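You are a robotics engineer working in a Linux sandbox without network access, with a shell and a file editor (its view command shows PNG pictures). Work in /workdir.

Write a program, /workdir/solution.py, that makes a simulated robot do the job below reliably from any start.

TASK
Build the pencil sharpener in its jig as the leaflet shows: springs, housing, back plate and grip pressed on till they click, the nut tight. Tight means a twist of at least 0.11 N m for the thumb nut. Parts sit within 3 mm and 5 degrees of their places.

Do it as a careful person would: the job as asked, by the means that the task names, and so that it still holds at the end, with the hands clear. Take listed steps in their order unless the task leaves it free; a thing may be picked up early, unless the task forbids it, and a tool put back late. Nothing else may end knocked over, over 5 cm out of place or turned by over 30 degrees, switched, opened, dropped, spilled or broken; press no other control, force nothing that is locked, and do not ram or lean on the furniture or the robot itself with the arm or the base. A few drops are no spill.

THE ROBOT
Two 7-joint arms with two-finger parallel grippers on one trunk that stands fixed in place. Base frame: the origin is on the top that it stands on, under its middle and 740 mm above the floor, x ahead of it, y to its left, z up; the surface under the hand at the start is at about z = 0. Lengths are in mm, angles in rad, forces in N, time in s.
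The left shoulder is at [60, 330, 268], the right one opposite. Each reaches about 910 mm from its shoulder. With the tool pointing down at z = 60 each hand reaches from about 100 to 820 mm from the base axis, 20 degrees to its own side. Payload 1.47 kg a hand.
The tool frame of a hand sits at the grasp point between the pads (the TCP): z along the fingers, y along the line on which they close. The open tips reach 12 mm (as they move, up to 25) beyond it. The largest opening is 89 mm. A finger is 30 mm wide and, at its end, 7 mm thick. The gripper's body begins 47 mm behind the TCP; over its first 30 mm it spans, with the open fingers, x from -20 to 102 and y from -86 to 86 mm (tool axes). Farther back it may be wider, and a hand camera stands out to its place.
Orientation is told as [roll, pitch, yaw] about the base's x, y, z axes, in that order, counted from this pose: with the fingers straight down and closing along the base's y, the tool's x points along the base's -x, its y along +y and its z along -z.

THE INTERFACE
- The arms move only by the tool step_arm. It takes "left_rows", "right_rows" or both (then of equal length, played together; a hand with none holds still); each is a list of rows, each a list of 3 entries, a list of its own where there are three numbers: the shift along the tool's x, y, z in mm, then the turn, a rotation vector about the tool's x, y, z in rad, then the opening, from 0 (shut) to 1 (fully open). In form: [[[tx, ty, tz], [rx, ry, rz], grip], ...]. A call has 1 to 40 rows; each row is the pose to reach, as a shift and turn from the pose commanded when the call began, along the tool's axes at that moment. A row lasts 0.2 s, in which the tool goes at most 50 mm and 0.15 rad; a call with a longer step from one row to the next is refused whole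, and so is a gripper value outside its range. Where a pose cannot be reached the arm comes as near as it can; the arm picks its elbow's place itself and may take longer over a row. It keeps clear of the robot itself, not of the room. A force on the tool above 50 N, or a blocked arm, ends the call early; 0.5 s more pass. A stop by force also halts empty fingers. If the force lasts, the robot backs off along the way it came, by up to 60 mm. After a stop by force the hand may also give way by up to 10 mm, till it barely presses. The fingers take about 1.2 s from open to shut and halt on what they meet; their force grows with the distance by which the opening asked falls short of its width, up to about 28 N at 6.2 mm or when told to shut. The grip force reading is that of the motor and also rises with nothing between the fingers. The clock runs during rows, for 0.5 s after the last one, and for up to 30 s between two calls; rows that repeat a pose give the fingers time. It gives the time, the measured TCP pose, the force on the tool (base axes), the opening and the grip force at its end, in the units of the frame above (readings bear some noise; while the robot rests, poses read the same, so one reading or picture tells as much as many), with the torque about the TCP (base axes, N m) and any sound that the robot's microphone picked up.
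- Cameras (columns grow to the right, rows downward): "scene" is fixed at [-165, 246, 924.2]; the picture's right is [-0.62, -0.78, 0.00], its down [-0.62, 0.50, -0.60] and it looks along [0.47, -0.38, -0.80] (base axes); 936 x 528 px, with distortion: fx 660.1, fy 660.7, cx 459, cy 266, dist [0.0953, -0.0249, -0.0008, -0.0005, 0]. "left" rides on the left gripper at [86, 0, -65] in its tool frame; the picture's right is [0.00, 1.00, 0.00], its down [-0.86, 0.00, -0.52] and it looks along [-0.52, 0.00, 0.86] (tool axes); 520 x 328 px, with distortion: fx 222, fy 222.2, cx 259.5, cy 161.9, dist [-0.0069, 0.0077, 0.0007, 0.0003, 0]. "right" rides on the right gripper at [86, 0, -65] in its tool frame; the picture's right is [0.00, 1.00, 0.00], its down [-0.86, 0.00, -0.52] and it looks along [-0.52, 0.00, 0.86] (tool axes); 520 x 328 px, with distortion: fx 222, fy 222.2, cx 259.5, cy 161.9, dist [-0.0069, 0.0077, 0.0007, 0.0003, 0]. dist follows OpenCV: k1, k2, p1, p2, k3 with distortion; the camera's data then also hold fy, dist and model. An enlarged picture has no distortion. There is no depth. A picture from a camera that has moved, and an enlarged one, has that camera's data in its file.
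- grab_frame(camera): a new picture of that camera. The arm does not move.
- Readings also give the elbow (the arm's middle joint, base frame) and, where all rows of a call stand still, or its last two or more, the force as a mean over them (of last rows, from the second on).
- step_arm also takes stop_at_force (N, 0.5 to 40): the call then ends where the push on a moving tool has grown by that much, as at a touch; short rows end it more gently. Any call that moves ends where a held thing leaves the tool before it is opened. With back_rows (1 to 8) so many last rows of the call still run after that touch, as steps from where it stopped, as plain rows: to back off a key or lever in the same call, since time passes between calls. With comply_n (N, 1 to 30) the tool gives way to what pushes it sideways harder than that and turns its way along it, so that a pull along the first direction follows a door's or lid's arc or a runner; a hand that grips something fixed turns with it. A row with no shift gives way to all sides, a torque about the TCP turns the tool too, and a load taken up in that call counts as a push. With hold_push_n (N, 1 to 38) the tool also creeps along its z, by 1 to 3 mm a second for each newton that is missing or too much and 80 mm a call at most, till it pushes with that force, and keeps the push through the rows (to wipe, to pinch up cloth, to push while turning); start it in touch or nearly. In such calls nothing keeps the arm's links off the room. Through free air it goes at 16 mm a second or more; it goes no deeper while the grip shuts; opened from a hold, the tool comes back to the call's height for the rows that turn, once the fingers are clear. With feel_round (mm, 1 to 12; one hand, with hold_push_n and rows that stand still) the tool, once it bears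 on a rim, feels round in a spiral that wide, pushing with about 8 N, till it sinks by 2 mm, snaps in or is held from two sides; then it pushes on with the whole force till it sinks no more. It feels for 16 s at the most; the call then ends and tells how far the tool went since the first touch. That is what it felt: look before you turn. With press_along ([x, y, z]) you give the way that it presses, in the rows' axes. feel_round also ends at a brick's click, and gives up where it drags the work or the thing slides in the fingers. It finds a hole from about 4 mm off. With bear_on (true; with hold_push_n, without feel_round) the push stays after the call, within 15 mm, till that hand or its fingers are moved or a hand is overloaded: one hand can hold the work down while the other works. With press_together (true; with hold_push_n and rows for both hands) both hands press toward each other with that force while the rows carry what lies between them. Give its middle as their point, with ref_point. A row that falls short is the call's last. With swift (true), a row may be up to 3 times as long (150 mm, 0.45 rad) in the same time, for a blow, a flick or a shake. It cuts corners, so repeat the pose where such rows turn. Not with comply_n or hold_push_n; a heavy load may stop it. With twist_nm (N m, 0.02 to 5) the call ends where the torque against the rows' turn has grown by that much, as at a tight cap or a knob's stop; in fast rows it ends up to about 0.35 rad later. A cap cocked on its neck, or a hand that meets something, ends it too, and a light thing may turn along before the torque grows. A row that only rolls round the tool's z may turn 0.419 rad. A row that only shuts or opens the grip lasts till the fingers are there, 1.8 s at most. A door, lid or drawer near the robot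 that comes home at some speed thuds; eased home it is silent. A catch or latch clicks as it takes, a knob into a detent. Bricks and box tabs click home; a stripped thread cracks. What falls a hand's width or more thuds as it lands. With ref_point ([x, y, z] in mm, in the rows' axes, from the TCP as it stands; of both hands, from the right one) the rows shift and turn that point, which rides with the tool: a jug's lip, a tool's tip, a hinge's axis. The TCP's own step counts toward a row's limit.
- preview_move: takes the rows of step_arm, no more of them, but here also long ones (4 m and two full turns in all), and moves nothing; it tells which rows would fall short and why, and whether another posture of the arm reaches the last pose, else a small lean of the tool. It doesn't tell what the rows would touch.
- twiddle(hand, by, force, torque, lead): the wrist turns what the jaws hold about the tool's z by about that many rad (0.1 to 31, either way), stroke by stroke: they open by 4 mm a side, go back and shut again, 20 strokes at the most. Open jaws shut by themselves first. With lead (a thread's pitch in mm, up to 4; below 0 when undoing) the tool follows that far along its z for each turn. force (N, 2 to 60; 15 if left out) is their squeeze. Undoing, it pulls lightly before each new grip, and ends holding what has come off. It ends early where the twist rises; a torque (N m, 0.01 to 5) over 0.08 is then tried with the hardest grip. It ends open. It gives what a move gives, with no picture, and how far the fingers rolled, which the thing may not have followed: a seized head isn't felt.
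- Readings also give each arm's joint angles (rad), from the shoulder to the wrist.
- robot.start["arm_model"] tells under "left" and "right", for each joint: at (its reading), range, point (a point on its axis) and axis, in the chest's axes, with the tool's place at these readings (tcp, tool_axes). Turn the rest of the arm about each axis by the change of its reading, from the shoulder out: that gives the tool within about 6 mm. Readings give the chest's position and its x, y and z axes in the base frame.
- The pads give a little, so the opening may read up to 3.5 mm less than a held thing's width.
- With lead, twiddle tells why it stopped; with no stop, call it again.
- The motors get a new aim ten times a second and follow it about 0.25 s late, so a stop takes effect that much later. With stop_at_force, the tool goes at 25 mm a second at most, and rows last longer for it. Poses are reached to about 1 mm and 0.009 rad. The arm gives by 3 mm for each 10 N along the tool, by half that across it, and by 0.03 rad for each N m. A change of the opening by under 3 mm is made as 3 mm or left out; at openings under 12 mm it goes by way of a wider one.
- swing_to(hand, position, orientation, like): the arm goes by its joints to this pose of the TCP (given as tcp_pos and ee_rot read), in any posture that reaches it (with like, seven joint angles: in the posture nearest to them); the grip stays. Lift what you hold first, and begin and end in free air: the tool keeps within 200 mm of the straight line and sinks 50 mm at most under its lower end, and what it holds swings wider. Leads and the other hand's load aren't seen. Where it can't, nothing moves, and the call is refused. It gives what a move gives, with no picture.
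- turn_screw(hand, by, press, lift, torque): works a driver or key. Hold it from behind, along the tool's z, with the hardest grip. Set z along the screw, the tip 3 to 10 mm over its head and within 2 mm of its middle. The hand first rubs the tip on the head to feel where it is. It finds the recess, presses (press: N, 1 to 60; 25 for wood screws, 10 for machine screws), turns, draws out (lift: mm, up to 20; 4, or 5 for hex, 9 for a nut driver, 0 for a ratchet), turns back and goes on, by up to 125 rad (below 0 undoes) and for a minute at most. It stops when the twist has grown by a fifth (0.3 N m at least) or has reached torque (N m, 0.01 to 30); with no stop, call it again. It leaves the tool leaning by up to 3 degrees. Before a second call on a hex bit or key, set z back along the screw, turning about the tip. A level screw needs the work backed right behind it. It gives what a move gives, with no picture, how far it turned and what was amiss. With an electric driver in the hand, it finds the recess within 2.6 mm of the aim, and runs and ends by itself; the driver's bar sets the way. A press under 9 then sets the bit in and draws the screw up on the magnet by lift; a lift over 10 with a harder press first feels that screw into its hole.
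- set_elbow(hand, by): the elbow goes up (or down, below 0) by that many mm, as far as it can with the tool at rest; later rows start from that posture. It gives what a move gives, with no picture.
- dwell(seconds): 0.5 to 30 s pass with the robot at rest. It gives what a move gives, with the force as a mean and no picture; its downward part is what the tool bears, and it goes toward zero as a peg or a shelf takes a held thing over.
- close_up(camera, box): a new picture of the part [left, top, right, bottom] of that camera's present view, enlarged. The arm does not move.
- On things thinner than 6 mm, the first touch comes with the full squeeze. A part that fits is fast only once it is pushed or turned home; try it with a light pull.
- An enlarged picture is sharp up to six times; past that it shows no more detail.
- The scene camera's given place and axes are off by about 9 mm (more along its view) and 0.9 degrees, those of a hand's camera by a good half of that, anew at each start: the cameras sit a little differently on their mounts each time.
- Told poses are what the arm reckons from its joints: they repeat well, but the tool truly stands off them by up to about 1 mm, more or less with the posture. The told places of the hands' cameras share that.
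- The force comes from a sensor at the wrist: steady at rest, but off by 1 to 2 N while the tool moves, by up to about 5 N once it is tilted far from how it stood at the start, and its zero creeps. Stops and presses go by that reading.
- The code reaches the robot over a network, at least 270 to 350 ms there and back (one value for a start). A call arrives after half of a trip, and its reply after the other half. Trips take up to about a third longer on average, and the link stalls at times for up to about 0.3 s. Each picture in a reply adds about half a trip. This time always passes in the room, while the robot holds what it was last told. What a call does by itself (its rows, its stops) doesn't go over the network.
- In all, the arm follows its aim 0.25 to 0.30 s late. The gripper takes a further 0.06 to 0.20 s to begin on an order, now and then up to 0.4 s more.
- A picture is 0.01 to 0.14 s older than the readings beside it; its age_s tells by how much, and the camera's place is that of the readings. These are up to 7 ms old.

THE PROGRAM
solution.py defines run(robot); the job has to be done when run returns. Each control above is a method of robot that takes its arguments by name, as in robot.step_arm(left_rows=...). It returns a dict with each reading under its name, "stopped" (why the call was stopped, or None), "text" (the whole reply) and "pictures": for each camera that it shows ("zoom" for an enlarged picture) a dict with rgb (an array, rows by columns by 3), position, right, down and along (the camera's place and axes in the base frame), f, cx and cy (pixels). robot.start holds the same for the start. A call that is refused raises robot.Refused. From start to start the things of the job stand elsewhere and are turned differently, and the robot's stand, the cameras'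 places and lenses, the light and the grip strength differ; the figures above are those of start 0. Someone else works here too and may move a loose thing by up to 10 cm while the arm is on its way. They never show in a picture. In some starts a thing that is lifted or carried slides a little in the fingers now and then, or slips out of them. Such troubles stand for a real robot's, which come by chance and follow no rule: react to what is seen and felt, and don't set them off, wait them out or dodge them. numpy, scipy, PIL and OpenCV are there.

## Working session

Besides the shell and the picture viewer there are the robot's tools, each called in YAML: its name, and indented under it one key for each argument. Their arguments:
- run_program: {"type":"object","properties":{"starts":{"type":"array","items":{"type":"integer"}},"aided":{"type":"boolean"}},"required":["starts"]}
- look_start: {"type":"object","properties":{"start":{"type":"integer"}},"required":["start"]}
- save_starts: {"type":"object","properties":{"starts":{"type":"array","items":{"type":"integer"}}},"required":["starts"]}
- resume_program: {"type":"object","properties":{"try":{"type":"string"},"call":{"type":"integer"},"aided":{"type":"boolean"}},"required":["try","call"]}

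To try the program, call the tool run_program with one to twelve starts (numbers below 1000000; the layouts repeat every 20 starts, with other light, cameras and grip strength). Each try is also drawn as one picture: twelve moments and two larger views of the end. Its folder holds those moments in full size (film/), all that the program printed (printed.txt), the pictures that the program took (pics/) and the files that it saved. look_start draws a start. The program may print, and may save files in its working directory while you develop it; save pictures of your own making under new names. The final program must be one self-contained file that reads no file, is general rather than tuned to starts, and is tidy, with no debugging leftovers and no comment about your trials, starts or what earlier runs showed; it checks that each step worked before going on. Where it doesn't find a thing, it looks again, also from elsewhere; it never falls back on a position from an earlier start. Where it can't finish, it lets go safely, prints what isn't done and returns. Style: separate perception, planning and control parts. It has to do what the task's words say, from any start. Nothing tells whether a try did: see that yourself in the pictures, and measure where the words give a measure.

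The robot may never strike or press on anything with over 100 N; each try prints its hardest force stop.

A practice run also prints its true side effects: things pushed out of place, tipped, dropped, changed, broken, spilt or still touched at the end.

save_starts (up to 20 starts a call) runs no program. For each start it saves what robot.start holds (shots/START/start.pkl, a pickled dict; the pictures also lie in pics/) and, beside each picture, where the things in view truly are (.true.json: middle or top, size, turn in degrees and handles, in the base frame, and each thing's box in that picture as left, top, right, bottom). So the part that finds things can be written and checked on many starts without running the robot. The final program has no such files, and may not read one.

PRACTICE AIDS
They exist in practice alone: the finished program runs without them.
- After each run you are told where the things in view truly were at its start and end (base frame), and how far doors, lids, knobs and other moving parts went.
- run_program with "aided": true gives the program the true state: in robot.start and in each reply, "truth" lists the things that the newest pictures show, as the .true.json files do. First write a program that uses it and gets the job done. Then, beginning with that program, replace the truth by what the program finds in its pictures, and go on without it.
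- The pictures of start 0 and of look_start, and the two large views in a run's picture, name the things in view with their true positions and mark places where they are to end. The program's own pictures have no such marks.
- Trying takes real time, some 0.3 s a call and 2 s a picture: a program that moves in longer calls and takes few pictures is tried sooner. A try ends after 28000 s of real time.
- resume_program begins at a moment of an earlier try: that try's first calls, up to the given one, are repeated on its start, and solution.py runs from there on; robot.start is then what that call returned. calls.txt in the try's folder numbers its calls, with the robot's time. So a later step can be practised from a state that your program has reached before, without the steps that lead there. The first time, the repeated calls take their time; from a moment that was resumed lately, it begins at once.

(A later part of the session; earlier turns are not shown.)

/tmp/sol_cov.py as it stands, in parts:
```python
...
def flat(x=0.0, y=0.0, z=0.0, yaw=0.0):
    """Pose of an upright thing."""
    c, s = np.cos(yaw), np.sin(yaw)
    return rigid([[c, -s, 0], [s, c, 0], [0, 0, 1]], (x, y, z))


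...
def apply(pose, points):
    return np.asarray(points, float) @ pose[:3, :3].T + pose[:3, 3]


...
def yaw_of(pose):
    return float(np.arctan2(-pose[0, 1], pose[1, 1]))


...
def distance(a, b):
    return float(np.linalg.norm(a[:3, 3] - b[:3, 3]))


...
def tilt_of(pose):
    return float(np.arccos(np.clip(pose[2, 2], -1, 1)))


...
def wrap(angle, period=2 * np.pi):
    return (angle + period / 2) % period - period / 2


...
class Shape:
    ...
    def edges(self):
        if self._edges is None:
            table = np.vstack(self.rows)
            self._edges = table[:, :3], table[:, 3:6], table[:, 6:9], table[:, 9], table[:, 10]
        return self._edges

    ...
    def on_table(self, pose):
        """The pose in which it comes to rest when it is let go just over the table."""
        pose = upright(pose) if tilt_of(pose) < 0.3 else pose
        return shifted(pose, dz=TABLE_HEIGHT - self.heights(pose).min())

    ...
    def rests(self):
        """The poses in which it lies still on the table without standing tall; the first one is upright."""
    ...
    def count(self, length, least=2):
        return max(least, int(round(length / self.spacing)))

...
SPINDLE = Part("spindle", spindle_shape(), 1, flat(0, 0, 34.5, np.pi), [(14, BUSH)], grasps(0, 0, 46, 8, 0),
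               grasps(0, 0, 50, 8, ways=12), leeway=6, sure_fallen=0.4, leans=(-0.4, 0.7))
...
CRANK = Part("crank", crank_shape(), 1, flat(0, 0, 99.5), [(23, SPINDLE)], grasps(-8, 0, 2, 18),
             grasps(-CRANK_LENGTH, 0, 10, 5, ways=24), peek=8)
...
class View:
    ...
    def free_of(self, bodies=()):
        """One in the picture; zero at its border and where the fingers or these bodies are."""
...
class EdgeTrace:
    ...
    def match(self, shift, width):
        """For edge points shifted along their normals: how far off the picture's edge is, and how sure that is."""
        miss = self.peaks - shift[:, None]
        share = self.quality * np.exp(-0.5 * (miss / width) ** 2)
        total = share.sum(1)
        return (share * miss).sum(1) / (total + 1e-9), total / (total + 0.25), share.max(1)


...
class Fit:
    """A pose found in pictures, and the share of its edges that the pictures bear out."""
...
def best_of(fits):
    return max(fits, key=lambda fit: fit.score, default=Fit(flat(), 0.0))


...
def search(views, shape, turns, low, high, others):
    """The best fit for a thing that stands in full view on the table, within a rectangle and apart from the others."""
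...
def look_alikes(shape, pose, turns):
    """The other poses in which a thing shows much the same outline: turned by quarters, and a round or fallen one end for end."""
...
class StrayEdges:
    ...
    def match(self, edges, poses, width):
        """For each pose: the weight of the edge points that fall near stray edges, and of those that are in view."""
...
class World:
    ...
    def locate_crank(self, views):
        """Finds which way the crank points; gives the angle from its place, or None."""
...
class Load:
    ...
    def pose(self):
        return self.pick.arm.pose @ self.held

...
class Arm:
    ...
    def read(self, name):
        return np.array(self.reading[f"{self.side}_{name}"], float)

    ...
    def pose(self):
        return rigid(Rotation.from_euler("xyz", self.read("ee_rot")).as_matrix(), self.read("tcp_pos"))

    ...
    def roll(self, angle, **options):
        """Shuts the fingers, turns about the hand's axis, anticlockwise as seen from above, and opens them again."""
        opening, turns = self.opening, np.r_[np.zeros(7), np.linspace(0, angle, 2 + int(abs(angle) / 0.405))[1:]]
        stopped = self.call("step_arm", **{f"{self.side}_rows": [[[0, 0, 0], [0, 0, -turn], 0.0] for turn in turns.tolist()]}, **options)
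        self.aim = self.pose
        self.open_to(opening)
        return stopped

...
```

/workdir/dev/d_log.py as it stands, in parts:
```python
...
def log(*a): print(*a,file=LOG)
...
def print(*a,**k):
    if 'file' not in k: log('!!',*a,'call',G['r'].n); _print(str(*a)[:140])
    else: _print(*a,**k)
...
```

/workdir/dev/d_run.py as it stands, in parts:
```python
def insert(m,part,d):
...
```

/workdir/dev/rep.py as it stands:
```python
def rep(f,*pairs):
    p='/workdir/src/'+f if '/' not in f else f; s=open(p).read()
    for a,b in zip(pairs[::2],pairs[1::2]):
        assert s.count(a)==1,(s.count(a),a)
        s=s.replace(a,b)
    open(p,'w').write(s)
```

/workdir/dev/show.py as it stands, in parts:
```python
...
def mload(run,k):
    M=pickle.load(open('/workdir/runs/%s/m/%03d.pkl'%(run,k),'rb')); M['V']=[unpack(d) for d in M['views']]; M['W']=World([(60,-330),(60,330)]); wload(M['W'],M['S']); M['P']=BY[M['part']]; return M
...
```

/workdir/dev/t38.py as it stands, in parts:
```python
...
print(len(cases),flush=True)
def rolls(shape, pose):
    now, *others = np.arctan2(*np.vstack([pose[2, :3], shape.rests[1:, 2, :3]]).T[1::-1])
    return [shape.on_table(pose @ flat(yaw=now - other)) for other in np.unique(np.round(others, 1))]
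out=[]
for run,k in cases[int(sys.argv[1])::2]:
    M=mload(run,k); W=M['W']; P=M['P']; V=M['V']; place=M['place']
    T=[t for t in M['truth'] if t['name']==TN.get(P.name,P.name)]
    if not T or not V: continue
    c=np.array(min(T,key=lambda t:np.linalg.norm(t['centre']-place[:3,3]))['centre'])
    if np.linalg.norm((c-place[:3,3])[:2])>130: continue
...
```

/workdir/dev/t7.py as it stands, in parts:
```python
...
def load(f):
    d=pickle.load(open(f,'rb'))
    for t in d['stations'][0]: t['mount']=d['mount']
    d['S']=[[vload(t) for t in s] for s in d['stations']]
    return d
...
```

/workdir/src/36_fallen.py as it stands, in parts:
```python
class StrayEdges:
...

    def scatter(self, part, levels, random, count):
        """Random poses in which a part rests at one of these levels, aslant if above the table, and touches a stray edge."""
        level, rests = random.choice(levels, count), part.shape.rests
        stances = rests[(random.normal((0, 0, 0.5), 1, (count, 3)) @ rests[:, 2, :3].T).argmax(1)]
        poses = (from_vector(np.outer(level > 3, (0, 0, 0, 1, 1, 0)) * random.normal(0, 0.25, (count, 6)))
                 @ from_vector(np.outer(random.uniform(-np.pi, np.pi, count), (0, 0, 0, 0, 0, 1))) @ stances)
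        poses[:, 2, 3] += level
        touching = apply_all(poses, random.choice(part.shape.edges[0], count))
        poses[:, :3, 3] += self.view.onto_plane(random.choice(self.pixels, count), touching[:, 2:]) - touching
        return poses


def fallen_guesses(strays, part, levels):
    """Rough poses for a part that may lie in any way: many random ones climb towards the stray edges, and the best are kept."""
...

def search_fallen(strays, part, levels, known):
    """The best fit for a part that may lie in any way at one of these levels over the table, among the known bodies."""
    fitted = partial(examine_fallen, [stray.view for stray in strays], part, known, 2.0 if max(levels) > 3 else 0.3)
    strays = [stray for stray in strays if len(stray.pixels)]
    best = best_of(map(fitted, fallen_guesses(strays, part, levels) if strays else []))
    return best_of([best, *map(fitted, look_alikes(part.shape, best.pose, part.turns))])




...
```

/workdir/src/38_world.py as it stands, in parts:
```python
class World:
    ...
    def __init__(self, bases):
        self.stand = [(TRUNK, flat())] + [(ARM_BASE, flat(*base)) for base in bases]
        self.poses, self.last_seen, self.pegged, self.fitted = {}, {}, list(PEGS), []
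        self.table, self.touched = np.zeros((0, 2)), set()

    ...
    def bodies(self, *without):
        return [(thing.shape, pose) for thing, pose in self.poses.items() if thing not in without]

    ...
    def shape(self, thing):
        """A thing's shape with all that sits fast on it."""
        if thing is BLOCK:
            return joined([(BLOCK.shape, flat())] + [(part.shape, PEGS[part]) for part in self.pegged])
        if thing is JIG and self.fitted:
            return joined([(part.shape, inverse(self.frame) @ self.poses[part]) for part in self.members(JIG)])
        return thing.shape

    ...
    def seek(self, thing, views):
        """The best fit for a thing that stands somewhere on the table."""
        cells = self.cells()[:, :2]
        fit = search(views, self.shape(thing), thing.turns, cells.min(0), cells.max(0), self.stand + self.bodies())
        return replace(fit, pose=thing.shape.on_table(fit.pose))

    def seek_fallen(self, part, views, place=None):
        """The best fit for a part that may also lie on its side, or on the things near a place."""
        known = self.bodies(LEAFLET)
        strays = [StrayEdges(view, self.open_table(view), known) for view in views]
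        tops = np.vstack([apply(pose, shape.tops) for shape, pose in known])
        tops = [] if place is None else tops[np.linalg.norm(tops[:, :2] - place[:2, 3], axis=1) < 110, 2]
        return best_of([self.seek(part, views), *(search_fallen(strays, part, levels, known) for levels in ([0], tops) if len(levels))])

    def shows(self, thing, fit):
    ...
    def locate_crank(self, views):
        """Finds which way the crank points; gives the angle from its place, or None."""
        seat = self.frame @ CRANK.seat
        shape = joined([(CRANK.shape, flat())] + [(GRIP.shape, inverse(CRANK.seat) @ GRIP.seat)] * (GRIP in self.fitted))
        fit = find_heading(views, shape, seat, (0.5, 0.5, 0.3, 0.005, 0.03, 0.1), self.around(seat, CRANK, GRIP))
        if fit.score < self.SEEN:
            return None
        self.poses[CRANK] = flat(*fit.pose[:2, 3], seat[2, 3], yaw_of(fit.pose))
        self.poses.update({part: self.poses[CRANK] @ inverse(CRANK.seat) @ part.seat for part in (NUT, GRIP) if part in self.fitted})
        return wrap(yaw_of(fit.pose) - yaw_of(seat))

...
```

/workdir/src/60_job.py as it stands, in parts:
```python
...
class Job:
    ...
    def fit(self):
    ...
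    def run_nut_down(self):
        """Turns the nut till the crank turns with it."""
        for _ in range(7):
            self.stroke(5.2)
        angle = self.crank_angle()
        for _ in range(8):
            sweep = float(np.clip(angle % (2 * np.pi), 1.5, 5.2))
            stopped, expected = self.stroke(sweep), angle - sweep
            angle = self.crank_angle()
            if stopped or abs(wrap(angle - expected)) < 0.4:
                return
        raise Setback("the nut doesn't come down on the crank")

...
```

```bash
cd /workdir; python - <<'E'
import glob,re
for f in sorted(glob.glob('runs/04[5-9]*/log.txt')+glob.glob('runs/059*/log.txt')):
    s=open(f).read()
    if '== run the nut down' not in s: continue
    s=s[s.index('== run the nut down'):]
    rel=[]
    for l in s.split('\n'):
        if l.startswith('   truth [('):
            a=re.search(r"'spindle', \[.*?\], (-?[\d.]+)",l); b=re.search(r"'crank', \[.*?\], (-?[\d.]+)",l)
            if a and b: rel.append(round((float(a[1])-float(b[1])+180)%360-180))
    a=s.split('== tighten')[0]
    print(f.split('/')[1],rel,'rolls',a.count('   roll'),'stops',[int(x) for x in re.findall(r'stopped in row (\d+)',a)],'last stopped' if re.search(r'torque grew[^\n]*\n   roll[^\n]*\n[^\n]*locate_crank[^\n]*\n   truth',a) else '','twiddles',[float(x) for x in re.findall(r"twiddle ': ([\d.]+)",s)])
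E
```

```text
045_start100 [3, 3, 2, 2] rolls 9 stops []  twiddles [2.199, 1.553]
045_start104 [0, 0, 0, 0] rolls 9 stops []  twiddles [2.199, 1.134]
045_start105 [3, 3, 3, 3] rolls 9 stops [13] last stopped twiddles [2.199, 0.925]
045_start110 [2, 1, 2, 2] rolls 9 stops []  twiddles [2.199, 1.553]
045_start111 [-1, -1, -2, -2] rolls 9 stops []  twiddles [2.199, 2.199, 0.14]
045_start115 [0, 0, 0, 0] rolls 9 stops [12] last stopped twiddles [2.199, 1.292]
045_start116 [0, 0, 0, 0] rolls 9 stops []  twiddles [2.199, 2.199, 0.297]
045_start117 [2, 2, 2, 2] rolls 9 stops []  twiddles [2.199, 2.199, 0.035]
045_start118 [0, 0, -1, -1] rolls 8 stops [20] last stopped twiddles [2.199, 2.199, 0.297]
045_start119 [2, 2, 1, 2] rolls 9 stops [15] last stopped twiddles [2.199, 0.925]
045_start126 [1, 2, 2, 1] rolls 9 stops []  twiddles [2.199, 1.868]
046_start109 [1, 0, 1, 1] rolls 9 stops []  twiddles [2.199, 2.199, 0.506]
046_start122 [-178, -179, -179, -179] rolls 9 stops [15] last stopped twiddles [2.199, 1.134]
046_start123 [4, 3, 4] rolls 9 stops []  twiddles [2.164, 0.489]
046_start124 [1, 1, 1, 1] rolls 9 stops []  twiddles [2.199, 2.199, 0.297]
046_start136 [0, 0, 0, 0] rolls 9 stops []  twiddles [2.199, 2.199, 0.14]
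046_start143 [2, 2, 2] rolls 9 stops [10, 17] last stopped twiddles [2.164, 1.117]
047_start152 [1, -10, -10, -10] rolls 11 stops [16, 10, 17, 13] last stopped twiddles [2.199, 2.199, 2.199, 1.536]
047_start163 [2, 2, 2, 1] rolls 9 stops []  twiddles [2.164, 1.518]
047_start183 [1, -9, -10, -9] rolls 8 stops [9, 17] last stopped twiddles [2.147, 2.147, 2.147, 0.192]
049_start137 [-1, -1, -1, -1] rolls 9 stops []  twiddles [2.199, 1.553]
049_start138 [2, 1, 1, 1] rolls 9 stops []  twiddles [2.199, 2.199, 0.279]
049_start139 [1, 2, 2, 1] rolls 9 stops []  twiddles [2.199, 1.553]
049_start140 [1, 2, 2, 2] rolls 9 stops []  twiddles [2.199, 1.536]
049_start141 [1, 1, 0, 1] rolls 8 stops [19, 18] last stopped twiddles [2.199, 2.199, 0.14]
049_start142 [1, 2, 1, 2] rolls 9 stops []  twiddles [2.199, 1.885]
049_start144 [0, -1, 0, 0] rolls 10 stops [12, 16] last stopped twiddles [2.199, 2.199, 0.14]
049_start145 [-1, -1, -1, -2] rolls 9 stops [10, 20] last stopped twiddles [2.199, 1.134]
049_start146 [-1, 0, 0, -1] rolls 9 stops []  twiddles [2.199, 1.134]
049_start147 [0, 0, 0, 1] rolls 9 stops []  twiddles [2.199, 1.553]
049_start172 [2, 2, 2, 2] rolls 9 stops []  twiddles [2.199, 2.199, 0.122]
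059_start174 [2, 2, 2, 2] rolls 8 stops [20, 17] last stopped twiddles [2.199, 1.536]
059_start175 [1, 1, 0, 1] rolls 9 stops []  twiddles [2.199, 2.199, 0.297]
059_start176 [1, 0, 0, 0] rolls 9 stops []  twiddles [2.199, 1.134]
059_start177 [2, -10, -9, -10] rolls 8 stops [10, 20, 11] last stopped twiddles [2.199, 2.199, 2.199, 2.199, 1.134]
059_start178 [2, 2, 2, 2] rolls 9 stops []  twiddles [2.199, 1.257]
059_start179 [1, 1, 0, 1] rolls 9 stops []  twiddles [2.199, 2.199, 0.035]
059_start180 [0, 0, 0, 0] rolls 8 stops [15] last stopped twiddles [2.199, 1.623]
059_start181 [2, 2, 1, 2] rolls 9 stops []  twiddles [2.199, 2.199, 0.14]
059_start182 [3, 3, 2, 2] rolls 9 stops []  twiddles [2.199, 2.199, 0.14]
059_start184 [2, 2, 2, 2] rolls 9 stops []  twiddles [2.199, 2.199, 0.279]
059_start185 [2, 1, 2, 1] rolls 9 stops []  twiddles [2.199, 1.134]
059_start186 [2, 2, 1, 1] rolls 9 stops []  twiddles [2.199, 2.199, 0.14]
```

```bash
cd /workdir; python - <<'E'
import glob,re
for f in sorted(glob.glob('runs/04[5-9]*/log.txt')+glob.glob('runs/059*/log.txt')):
    s=open(f).read()
    if '== run the nut down' not in s: continue
    s=s[s.index('== run the nut down'):]
    a=s.split('== tighten')[0]; out=[]
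    for l in a.split('\n'):
        m=re.search(r'stopped in row (\d+)',l)
        if m: out.append('S'+m[1])
        m=re.match(r'   roll (\S+) z(\S+)',l)
        if m: out.append('r' if m[1]=='-5.20' else 'r'+m[1])
        m=re.search(r'locate_crank.*seat \[.*\|\S+ (\S+) (\S+)\]',l)
        if m: out.append('[%s a%.2f]'%(m[1],float(m[2])))
    print(f.split('/')[1][4:],' '.join(out),' tw %.1f'%sum(float(x) for x in re.findall(r"twiddle ': ([\d.]+)",s)))
E
```

```text
start100 r r r r r r r [-0.027 a-0.62] r [-0.005 a2.61] r-2.61 [-0.009 a0.21]  tw 3.8
start104 r r r r r r r [-0.030 a-0.72] r [-0.005 a2.68] r-2.68 [-0.017 a0.01]  tw 3.3
start105 r r r r r r r [-0.032 a-1.41] r-4.88 [-0.002 a-3.00] S13 r-3.29 [-0.014 a1.46]  tw 3.1
start110 r r r r r r r [-0.035 a-0.34] r [0.002 a2.94] r-2.94 [-0.014 a0.00]  tw 3.8
start111 r r r r r r r [-0.047 a-0.56] r [-0.004 a3.11] r-3.11 [-0.010 a0.19]  tw 4.5
start115 r r r r r r r [-0.039 a-0.59] r [-0.009 a2.90] S12 r-2.89 [-0.009 a1.65]  tw 3.5
start116 r r r r r r r [-0.040 a-1.21] r-5.07 [0.002 a-3.14] r-3.14 [-0.009 a0.07]  tw 4.7
start117 r r r r r r r [-0.027 a-1.49] r-4.79 [-0.004 a3.07] r-3.07 [-0.013 a0.09]  tw 4.4
start118 r r r r r r r [-0.021 a-0.69] S20 r [-0.006 a2.60]  tw 4.7
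start119 r r r r r r r [-0.037 a-0.26] r [0.001 a3.06] S15 r-3.06 [-0.012 a0.39]  tw 3.1
start126 r r r r r r r [-0.026 a-1.38] r-4.90 [-0.005 a3.00] r-3.00 [-0.016 a0.23]  tw 4.1
start109 r r r r r r r [-0.018 a-2.46] r-3.83 [-0.003 a-2.92] r-3.37 [-0.013 a0.06]  tw 4.9
start122 r r r r r r r [-0.034 a-0.36] r [-0.007 a2.91] S15 r-2.91 [-0.001 a0.68]  tw 3.3
start123 r r r r r r r [-0.022 a-0.47] r [-0.004 a2.43] r-2.43 [-0.013 a0.00]  tw 2.7
start124 r r r r r r r [-0.031 a-1.22] r-5.06 [-0.005 a2.66] r-2.66 [-0.012 a0.01]  tw 4.7
start136 r r r r r r r [-0.036 a-1.72] r-4.56 [-0.012 a-2.71] r-3.57 [-0.015 a0.04]  tw 4.5
start143 r r S10 r r r r r [-0.072 a-0.37] r [-0.019 a-0.40] S17 r [-0.011 a-2.58]  tw 3.3
start152 S16 r S10 r r S17 r r r r [-0.123 a0.11] r-1.50 [-0.108 a0.03] r-1.50 [-0.102 a0.01] r-1.50 [-0.079 a-0.05] S13 r [-0.056 a0.17]  tw 8.1
start163 r r r r r r r [-0.026 a-0.38] r [0.009 a2.71] r-2.71 [-0.010 a0.15]  tw 3.7
start183 r S9 r r r r r r [-0.074 a-0.28] S17 r [-0.048 a-0.15]  tw 6.6
start137 r r r r r r r [-0.034 a-0.79] r [-0.002 a2.95] r-2.95 [-0.017 a0.21]  tw 3.8
start138 r r r r r r r [-0.035 a-1.32] r-4.96 [-0.000 a-3.10] r-3.19 [-0.016 a-0.03]  tw 4.7
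start139 r r r r r r r [-0.034 a-1.39] r-4.89 [-0.001 a3.04] r-3.04 [-0.009 a-0.10]  tw 3.8
start140 r r r r r r r [-0.030 a-0.76] r [-0.002 a2.80] r-2.80 [-0.008 a0.22]  tw 3.7
start141 r r r r r S19 r r [-0.048 a-0.40] S18 r [-0.005 a-1.21]  tw 4.5
start142 r r r r r r r [-0.029 a-0.62] r [-0.003 a2.99] r-2.99 [-0.005 a0.25]  tw 4.1
start144 S12 r r r r r r r [-0.065 a0.04] r-1.50 [-0.051 a0.02] r-1.50 [-0.033 a-0.00] S16 r [-0.009 a-0.73]  tw 4.5
start145 r r S10 r r r r r [-0.079 a-0.32] r [-0.023 a-0.29] S20 r [-0.001 a-3.13]  tw 3.3
start146 r r r r r r r [-0.031 a-1.00] r [-0.002 a2.77] r-2.77 [-0.012 a-0.01]  tw 3.3
start147 r r r r r r r [-0.023 a-1.36] r-4.92 [0.005 a2.57] r-2.57 [0.001 a0.24]  tw 3.8
start172 r r r r r r r [-0.028 a-0.61] r [-0.005 a3.01] r-3.01 [-0.010 a0.20]  tw 4.5
start174 r r r r r r S20 r [-0.035 a-0.70] S17 r [-0.000 a-1.61]  tw 3.7
start175 r r r r r r r [-0.041 a-0.44] r [-0.005 a2.88] r-2.88 [-0.008 a0.22]  tw 4.7
start176 r r r r r r r [-0.033 a-0.80] r [-0.002 a2.76] r-2.76 [-0.016 a0.00]  tw 3.3
start177 r r r S10 r r S20 r r [-0.078 a0.12] S11 r-1.50 [-0.064 a0.42]  tw 9.9
start178 r r r r r r r [-0.032 a-0.76] r [-0.005 a2.72] r-2.72 [-0.017 a0.17]  tw 3.5
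start179 r r r r r r r [-0.036 a-0.45] r [-0.001 a2.84] r-2.84 [-0.018 a0.22]  tw 4.4
start180 r r r r r r r [-0.035 a-0.97] S15 r [-0.014 a-1.15]  tw 3.8
start181 r r r r r r r [-0.034 a-0.91] r [-0.004 a3.00] r-3.00 [-0.014 a0.23]  tw 4.5
start182 r r r r r r r [-0.026 a-0.92] r [-0.009 a2.56] r-2.56 [-0.015 a0.01]  tw 4.5
start184 r r r r r r r [-0.033 a-0.70] r [-0.003 a2.74] r-2.74 [-0.013 a0.22]  tw 4.7
start185 r r r r r r r [-0.036 a-0.27] r [0.002 a2.81] r-2.81 [-0.006 a0.02]  tw 3.3
start186 r r r r r r r [-0.034 a-0.41] r [-0.005 a2.98] r-2.98 [-0.018 a0.23]  tw 4.5
```

```bash
cd /workdir; cat > /tmp/p.py <<'E'
import sys; sys.path.insert(0,'dev')
from rep import rep
rep('38_world.py',
"self.table, self.touched = np.zeros((0, 2)), set()","self.table, self.touched, self.crank_sags = np.zeros((0, 2)), set(), True",
'''"""Finds which way the crank points; gives the angle from its place, or None."""''',
'''"""Finds which way the crank points, and whether it still sags for want of the nut; gives the angle from its place, or None."""''',
"""        self.poses[CRANK] = flat(*fit.pose[:2, 3], seat[2, 3], yaw_of(fit.pose))
""","""        self.poses[CRANK], self.crank_sags = flat(*fit.pose[:2, 3], seat[2, 3], yaw_of(fit.pose)), tilt_of(fit.pose) > 0.03
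""")
rep('60_job.py',
'''"""Turns the nut till the crank turns with it."""''','''"""Turns the nut till the crank lies level under it and turns with it."""''',
"sweep = float(np.clip(angle % (2 * np.pi), 1.5, 5.2))","sweep = 5.2 if self.world.crank_sags else float(np.clip(angle % (2 * np.pi), 1.5, 5.2))",
"if stopped or abs(wrap(angle - expected)) < 0.4:","if (stopped and not self.world.crank_sags) or abs(wrap(angle - expected)) < 0.4:")
E
python /tmp/p.py; cat > /tmp/a.py <<'E'
import pickle,numpy as np,collections
np.set_printoptions(suppress=True,precision=1,linewidth=200)
D=pickle.load(open('/tmp/cov0.pkl','rb'))+pickle.load(open('/tmp/cov1.pkl','rb'))
print(len(D))
def ok(e,name): return np.linalg.norm(e)<(3 if name!='spindle' else 2.5) 
def pick(rows,k,rolls=True):
    R=[r for r in rows if rolls or r[0]!='tr']; top=max(r[1] for r in R)
    R=[r for r in R if r[1]>0.6*top]; m=max(r[2] for r in R) or 1
    return max(R,key=lambda r:r[1]*(r[2]/m)**k) if R else rows[0]
res=collections.defaultdict(lambda:collections.Counter())
for run,k,name,c,e0,rows in D:
    r=res[name]; r['n']+=1; r['logged']+=ok(e0,name); r['any']+=any(ok(x[3],name) for x in rows); r['noroll']+=ok(pick(rows,0,False)[3],name)
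    for kk in (0,0.5,1,2,4): r['k%s'%kk]+=ok(pick(rows,kk)[3],name)
for n,r in res.items(): print(n,{k:int(v) for k,v in r.items()})
for run,k,name,c,e0,rows in D:
    if name=='spindle':
        g=[x for x in rows if ok(x[3],name)]; b=pick(rows,0); b2=pick(rows,2); gg=max(g,key=lambda x:x[1]) if g else None
        print(run,k,c.round(),'| best',b[0],'%.2f'%b[1],b[2],b[3],'| k2',b2[0],'%.2f'%b2[1],b2[2],b2[3],'| true',None if gg is None else (gg[0],round(gg[1],2),gg[2]))
E
python /tmp/a.py | cut -c1-200
```

```text
98
spring 1 {'n': 2, 'logged': 2, 'any': 2, 'noroll': 2, 'k0': 2, 'k0.5': 2, 'k1': 2, 'k2': 2, 'k4': 2}
front plate {'n': 3, 'logged': 3, 'any': 3, 'noroll': 3, 'k0': 3, 'k0.5': 3, 'k1': 3, 'k2': 3, 'k4': 3}
drawer {'n': 12, 'logged': 10, 'any': 12, 'noroll': 10, 'k0': 10, 'k0.5': 11, 'k1': 11, 'k2': 11, 'k4': 10}
housing {'n': 11, 'logged': 11, 'any': 11, 'noroll': 11, 'k0': 11, 'k0.5': 11, 'k1': 11, 'k2': 11, 'k4': 11}
spindle {'n': 35, 'logged': 14, 'any': 28, 'noroll': 16, 'k0': 13, 'k0.5': 21, 'k1': 23, 'k2': 23, 'k4': 22}
chuck {'n': 5, 'logged': 5, 'any': 5, 'noroll': 5, 'k0': 5, 'k0.5': 5, 'k1': 5, 'k2': 5, 'k4': 5}
roller {'n': 5, 'logged': 5, 'any': 5, 'noroll': 5, 'k0': 5, 'k0.5': 5, 'k1': 5, 'k2': 5, 'k4': 5}
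ring gear {'n': 5, 'logged': 5, 'any': 5, 'noroll': 5, 'k0': 5, 'k0.5': 5, 'k1': 5, 'k2': 5, 'k4': 5}
collar {'n': 7, 'logged': 7, 'any': 7, 'noroll': 7, 'k0': 7, 'k0.5': 7, 'k1': 7, 'k2': 7, 'k4': 7}
bush {'n': 6, 'logged': 6, 'any': 6, 'noroll': 6, 'k0': 6, 'k0.5': 6, 'k1': 6, 'k2': 6, 'k4': 6}
thumb nut {'n': 1, 'logged': 1, 'any': 1, 'noroll': 1, 'k0': 1, 'k0.5': 1, 'k1': 1, 'k2': 1, 'k4': 1}
spring 2 {'n': 3, 'logged': 3, 'any': 3, 'noroll': 3, 'k0': 3, 'k0.5': 3, 'k1': 3, 'k2': 3, 'k4': 1}
back plate {'n': 2, 'logged': 2, 'any': 2, 'noroll': 2, 'k0': 2, 'k0.5': 2, 'k1': 2, 'k2': 2, 'k4': 2}
crank {'n': 1, 'logged': 1, 'any': 1, 'noroll': 1, 'k0': 1, 'k0.5': 1, 'k1': 1, 'k2': 1, 'k4': 1}
058_start170 143 [ 250. -281.    5.] | best tr 0.43 13388 [-0.4 -0.2  0.1] | k2 tr 0.43 13388 [-0.4 -0.2  0.1] | true ('tr', 0.43, 13388)
058_start170 147 [ 250. -281.    5.] | best tr 0.42 17254 [ 0.5 -0.1 -0.4] | k2 tr 0.42 17254 [ 0.5 -0.1 -0.4] | true ('tr', 0.42, 17254)
058_start169 101 [ 330. -180.    5.] | best tr 0.43 17219 [1.4 1.3 0.5] | k2 tg 0.43 17401 [ 0.9  0.9 -0.1] | true ('tr', 0.43, 17219)
058_start169 109 [ 360. -102.    5.] | best tg 0.50 16761 [-1.8 -0.2  4.6] | k2 tl 0.50 19075 [ 2.  -0.6  1.7] | true ('tr', 0.48, 19221)
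058_start167 106 [ 259. -145.    5.] | best tr 0.49 17960 [-0.3 -0.   0.3] | k2 tr 0.49 17960 [-0.3 -0.   0.3] | true ('tr', 0.49, 17960)
058_start167 113 [ 311. -201.    5.] | best tr 0.38 13921 [-1.5 -4.1  6. ] | k2 tl 0.35 16791 [ 1.2 -4.4  6.5] | true ('ug', 0.35, 16019)
058_start166 93 [ 366. -359.    5.] | best tg 0.44 18542 [0.  0.6 0.5] | k2 tr 0.44 18606 [0.1 0.7 0.5] | true ('tg', 0.44, 18542)
058_start164 85 [ 354. -189.   21.] | best ug 0.41 6806 [ 0.1  2.4 -0.5] | k2 ug 0.41 6806 [ 0.1  2.4 -0.5] | true ('ug', 0.41, 6806)
058_start164 94 [ 454. -321.    5.] | best tr 0.48 18537 [2.5 2.1 0.7] | k2 tr 0.48 18537 [2.5 2.1 0.7] | true ('ul', np.float64(0.0), 13979)
058_start161 131 [ 280. -241.    5.] | best tl 0.46 17520 [3.  0.6 1. ] | k2 tl 0.46 17520 [3.  0.6 1. ] | true None
057_start149 1 [ 415. -259.    5.] | best tr 0.52 8767 [3.3 0.2 4.7] | k2 tg 0.51 10796 [ 1.  -0.2  0.1] | true ('tg', 0.51, 10796)
057_start149 14 [ 247. -169.   67.] | best ug 0.28 5837 [-0.6  1.1  0.6] | k2 ug 0.28 5837 [-0.6  1.1  0.6] | true ('ug', 0.28, 5837)
054_start157 69 [ 268. -171.   19.] | best ug 0.42 12515 [-0.6 -0.   0.2] | k2 ug 0.42 12515 [-0.6 -0.   0.2] | true ('ug', 0.42, 12515)
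054_start157 71 [ 268. -171.   19.] | best tr 0.35 10739 [ 3.4 -3.3 -9.5] | k2 tg 0.31 11956 [ 1.1 -2.6 -9.2] | true None
054_start153 71 [ 373. -190.    5.] | best tr 0.43 16872 [ 3.4 -0.7  3.5] | k2 tr 0.42 18605 [ 1.8 -0.5  0.7] | true ('tr', 0.42, 18605)
054_start149 87 [ 406. -252.    5.] | best tr 0.52 15982 [ 3.4 -0.2  4.9] | k2 tr 0.52 18720 [ 0.2 -0.1  0.4] | true ('tr', 0.52, 18720)
054_start149 89 [ 406. -252.    5.] | best tr 0.51 15823 [ 3.4 -0.   4.6] | k2 tl 0.51 18614 [ 0.4 -0.   0.1] | true ('tr', 0.51, 18578)
058_start170 145 [ 250. -281.    5.] | best tg 0.42 15517 [ 2.6 -0.1  3.9] | k2 tr 0.40 17356 [ 0.7  0.1 -0. ] | true ('tr', 0.4, 17356)
058_start170 153 [ 286. -432.    5.] | best tr 0.44 18830 [2.4 0.4 0.1] | k2 tg 0.43 19106 [ 2.2  0.4 -0.5] | true ('tr', 0.44, 18830)
058_start169 103 [ 332. -179.    5.] | best tr 0.45 18362 [0.7 1.5 0.6] | k2 tr 0.45 18362 [0.7 1.5 0.6] | true ('tr', 0.45, 18362)
058_start167 107 [ 269. -148.    5.] | best tr 0.43 14579 [ 0.6 -2.3  5.2] | k2 tl 0.40 16132 [0.1 0.2 0.8] | true ('tr', 0.4, 16068)
058_start167 116 [ 311. -201.    5.] | best tr 0.39 13783 [-0.6 -2.8  4.4] | k2 tl 0.37 17305 [ 1.5 -4.5  6.6] | true ('tr', 0.33, 14504)
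058_start166 87 [ 347. -393.    5.] | best tg 0.48 12070 [ 0.2 -0.  -0.2] | k2 tg 0.48 12070 [ 0.2 -0.  -0.2] | true ('tg', 0.48, 12070)
058_start164 79 [ 354. -189.   21.] | best ug 0.40 12084 [0.  0.7 0.9] | k2 ug 0.40 12084 [0.  0.7 0.9] | true ('ug', 0.4, 12084)
058_start164 88 [ 354. -189.   21.] | best tr 0.35 7455 [  5.3   4.7 -10.1] | k2 ug 0.27 9818 [ 0.2  1.9 -3.4] | true None
058_start161 137 [ 410. -176.    5.] | best tr 0.46 15490 [-0.1 -1.1  4.6] | k2 tl 0.44 17752 [3.5 0.5 1.4] | true ('ul', 0.38, 16672)
058_start160 88 [ 332. -249.   44.] | best tg 0.65 10183 [ 0.2 -0.2  0.5] | k2 tg 0.65 10183 [ 0.2 -0.2  0.5] | true ('tg', 0.65, 10183)
057_start149 2 [ 365. -237.    5.] | best tr 0.45 16685 [4.3 0.3 4.6] | k2 tr 0.44 18296 [ 2.6 -0.2  0.5] | true None
057_start149 16 [ 247. -169.   67.] | best ug 0.30 5287 [-0.9 -2.5  0. ] | k2 ug 0.25 6411 [-18.5 -23.7 -39.6] | true None
054_start157 70 [ 268. -171.   19.] | best tr 0.36 11453 [-0.3 -3.7 -9.6] | k2 tr 0.33 12194 [ 1.   0.4 -8.4] | true None
054_start157 76 [ 268. -171.   19.] | best tr 0.38 4667 [-4.2 -3.3 -9.5] | k2 tr 0.30 5643 [ -0.9  -1.4 -12.7] | true None
054_start153 69 [ 373. -190.    5.] | best tr 0.45 13351 [ 2.7 -0.4  3.6] | k2 tg 0.44 14576 [-0.   0.1 -0.3] | true ('tg', 0.44, 14576)
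054_start153 77 [ 397. -154.    5.] | best tr 0.46 15587 [-1.6 -1.4  4.5] | k2 tl 0.43 17806 [1.6 0.6 1. ] | true ('tl', 0.43, 17806)
054_start149 86 [ 406. -252.    5.] | best ug 0.48 10837 [ 2.9 -0.3  4.4] | k2 tr 0.46 12939 [ 0.5 -0.1  0.3] | true ('tr', 0.46, 12939)
054_start149 88 [ 406. -252.    5.] | best tr 0.52 15767 [ 3.5 -0.1  4.3] | k2 tl 0.52 18567 [ 0.4 -0.1 -0.3] | true ('tl', 0.52, 18567)
```

```bash
cd /workdir; cat > /tmp/p.py <<'E'
import sys; sys.path.insert(0,'dev')
from rep import rep
rep('36_fallen.py',
"""    def scatter(self, part""","""    def covered(self, shape, pose):
        \"\"\"How many of the stray edges' pixels a thing at this pose accounts for.\"\"\"
        return np.count_nonzero(self.view.free_of([(shape, pose)])[tuple(self.pixels.T[::-1])] == 0)

    def scatter(self, part""",
"""def search_fallen(strays, part, levels, known):
    \"\"\"The best fit for a part that may lie in any way at one of these levels over the table, among the known bodies.\"\"\"
""","""def rolls(shape, pose):
    \"\"\"The poses to which a thing that lies on the table can roll about its axis and stay there.\"\"\"
    now, *others = np.arctan2(*np.vstack([pose[2, :3], shape.rests[1:, 2, :3]]).T[1::-1])
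    return [shape.on_table(pose @ flat(yaw=now - other)) for other in np.unique(np.round(others, 1))]


def search_fallen(strays, part, levels, known):
    \"\"\"Fits for a part that may lie in any way at one of these levels over the table, among the known bodies.\"\"\"
""",
"""    best = best_of(map(fitted, fallen_guesses(strays, part, levels) if strays else []))
    return best_of([best, *map(fitted, look_alikes(part.shape, best.pose, part.turns))])


""","""    fits = [*map(fitted, fallen_guesses(strays, part, levels) if strays else [])]
    fits += map(fitted, look_alikes(part.shape, best_of(fits).pose, part.turns))
    if part is SPINDLE and max(levels) <= 3 and tilt_of(best_of(fits).pose) > 0.6:
        fits += map(fitted, rolls(part.shape, best_of(fits).pose))
    return fits


def most_telling(fits, strays, shape):
    \"\"\"The best fit's score, with the pose of that good fit at the same place which also accounts for most stray edges.\"\"\"
    best, middle = best_of(fits), flat(*shape.middle)
    rivals = [fit for fit in fits if fit.score >= 0.6 * best.score and distance(fit.pose @ middle, best.pose @ middle) < 12]
    return replace(max(rivals, key=lambda fit: fit.score * (1 + sum(stray.covered(shape, fit.pose) for stray in strays))), score=best.score)
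""")
rep('38_world.py',
"""        return best_of([self.seek(part, views), *(search_fallen(strays, part, levels, known) for levels in ([0], tops) if len(levels))])
""","""        fits = [fit for levels in ([0], tops) if len(levels) for fit in search_fallen(strays, part, levels, known)]
        return most_telling([self.seek(part, views), *fits], strays, part.shape)
""")
E
python /tmp/p.py; dev/build.sh; cat > /tmp/a.py <<'E'
exec(open('/workdir/dev/show.py').read().split("if __name__")[0])
import time
np.set_printoptions(suppress=True,precision=1,linewidth=200)
D=pickle.load(open('/tmp/cov0.pkl','rb'))+pickle.load(open('/tmp/cov1.pkl','rb'))
import collections; res=collections.defaultdict(collections.Counter)
for run,k,name,c,e0,rows in D:
    S=BY[name].shape; fits=[Fit(r[4],r[1]) for r in rows]; cov={id(f.pose):r[2] for f,r in zip(fits,rows)}
    class St:
        def covered(s,shape,pose): return cov[id(pose)]
    f=most_telling(fits,[St()],S); e=np.linalg.norm(apply(f.pose,S.middle)-c); r=res[name]; r['n']+=1; r['was']+=int(np.linalg.norm(e0)<3.9); r['now']+=int(e<3.9)
    if e>3.9: print(run,k,name,c,round(e,1),round(np.linalg.norm(e0),1))
print({k:dict(v) for k,v in res.items() if v['n']>4})
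M=mload('058_start170',153); t=time.time(); f=M['W'].seek_fallen(M['P'],M['V'],M['place']); print(f.score,apply(f.pose,SPINDLE.shape.middle),time.time()-t)
E
python /tmp/a.py | cut -c1-400
```

```text
058_start167 113 spindle [ 311. -201.    5.] 7.9 4.8
054_start157 71 spindle [ 268. -171.   19.] 10.6 3.8
058_start167 71 drawer [85.  8. 21.] 35.4 35.3
058_start167 116 spindle [ 311. -201.    5.] 8.1 4.9
058_start164 88 spindle [ 354. -189.   21.] 7.3 29.5
054_start157 70 spindle [ 268. -171.   19.] 10.3 0.7
054_start157 76 spindle [ 268. -171.   19.] 10.9 10.9
{'drawer': {'n': 12, 'was': 10, 'now': 11}, 'housing': {'n': 11, 'was': 11, 'now': 11}, 'spindle': {'n': 35, 'was': 19, 'now': 29}, 'chuck': {'n': 5, 'was': 5, 'now': 5}, 'roller': {'n': 5, 'was': 5, 'now': 5}, 'ring gear': {'n': 5, 'was': 5, 'now': 5}, 'collar': {'n': 7, 'was': 7, 'now': 7}, 'bush': {'n': 6, 'was': 6, 'now': 6}}
0.4397370950001406 [ 288.4 -431.6    5.1] 24.886433362960815
```

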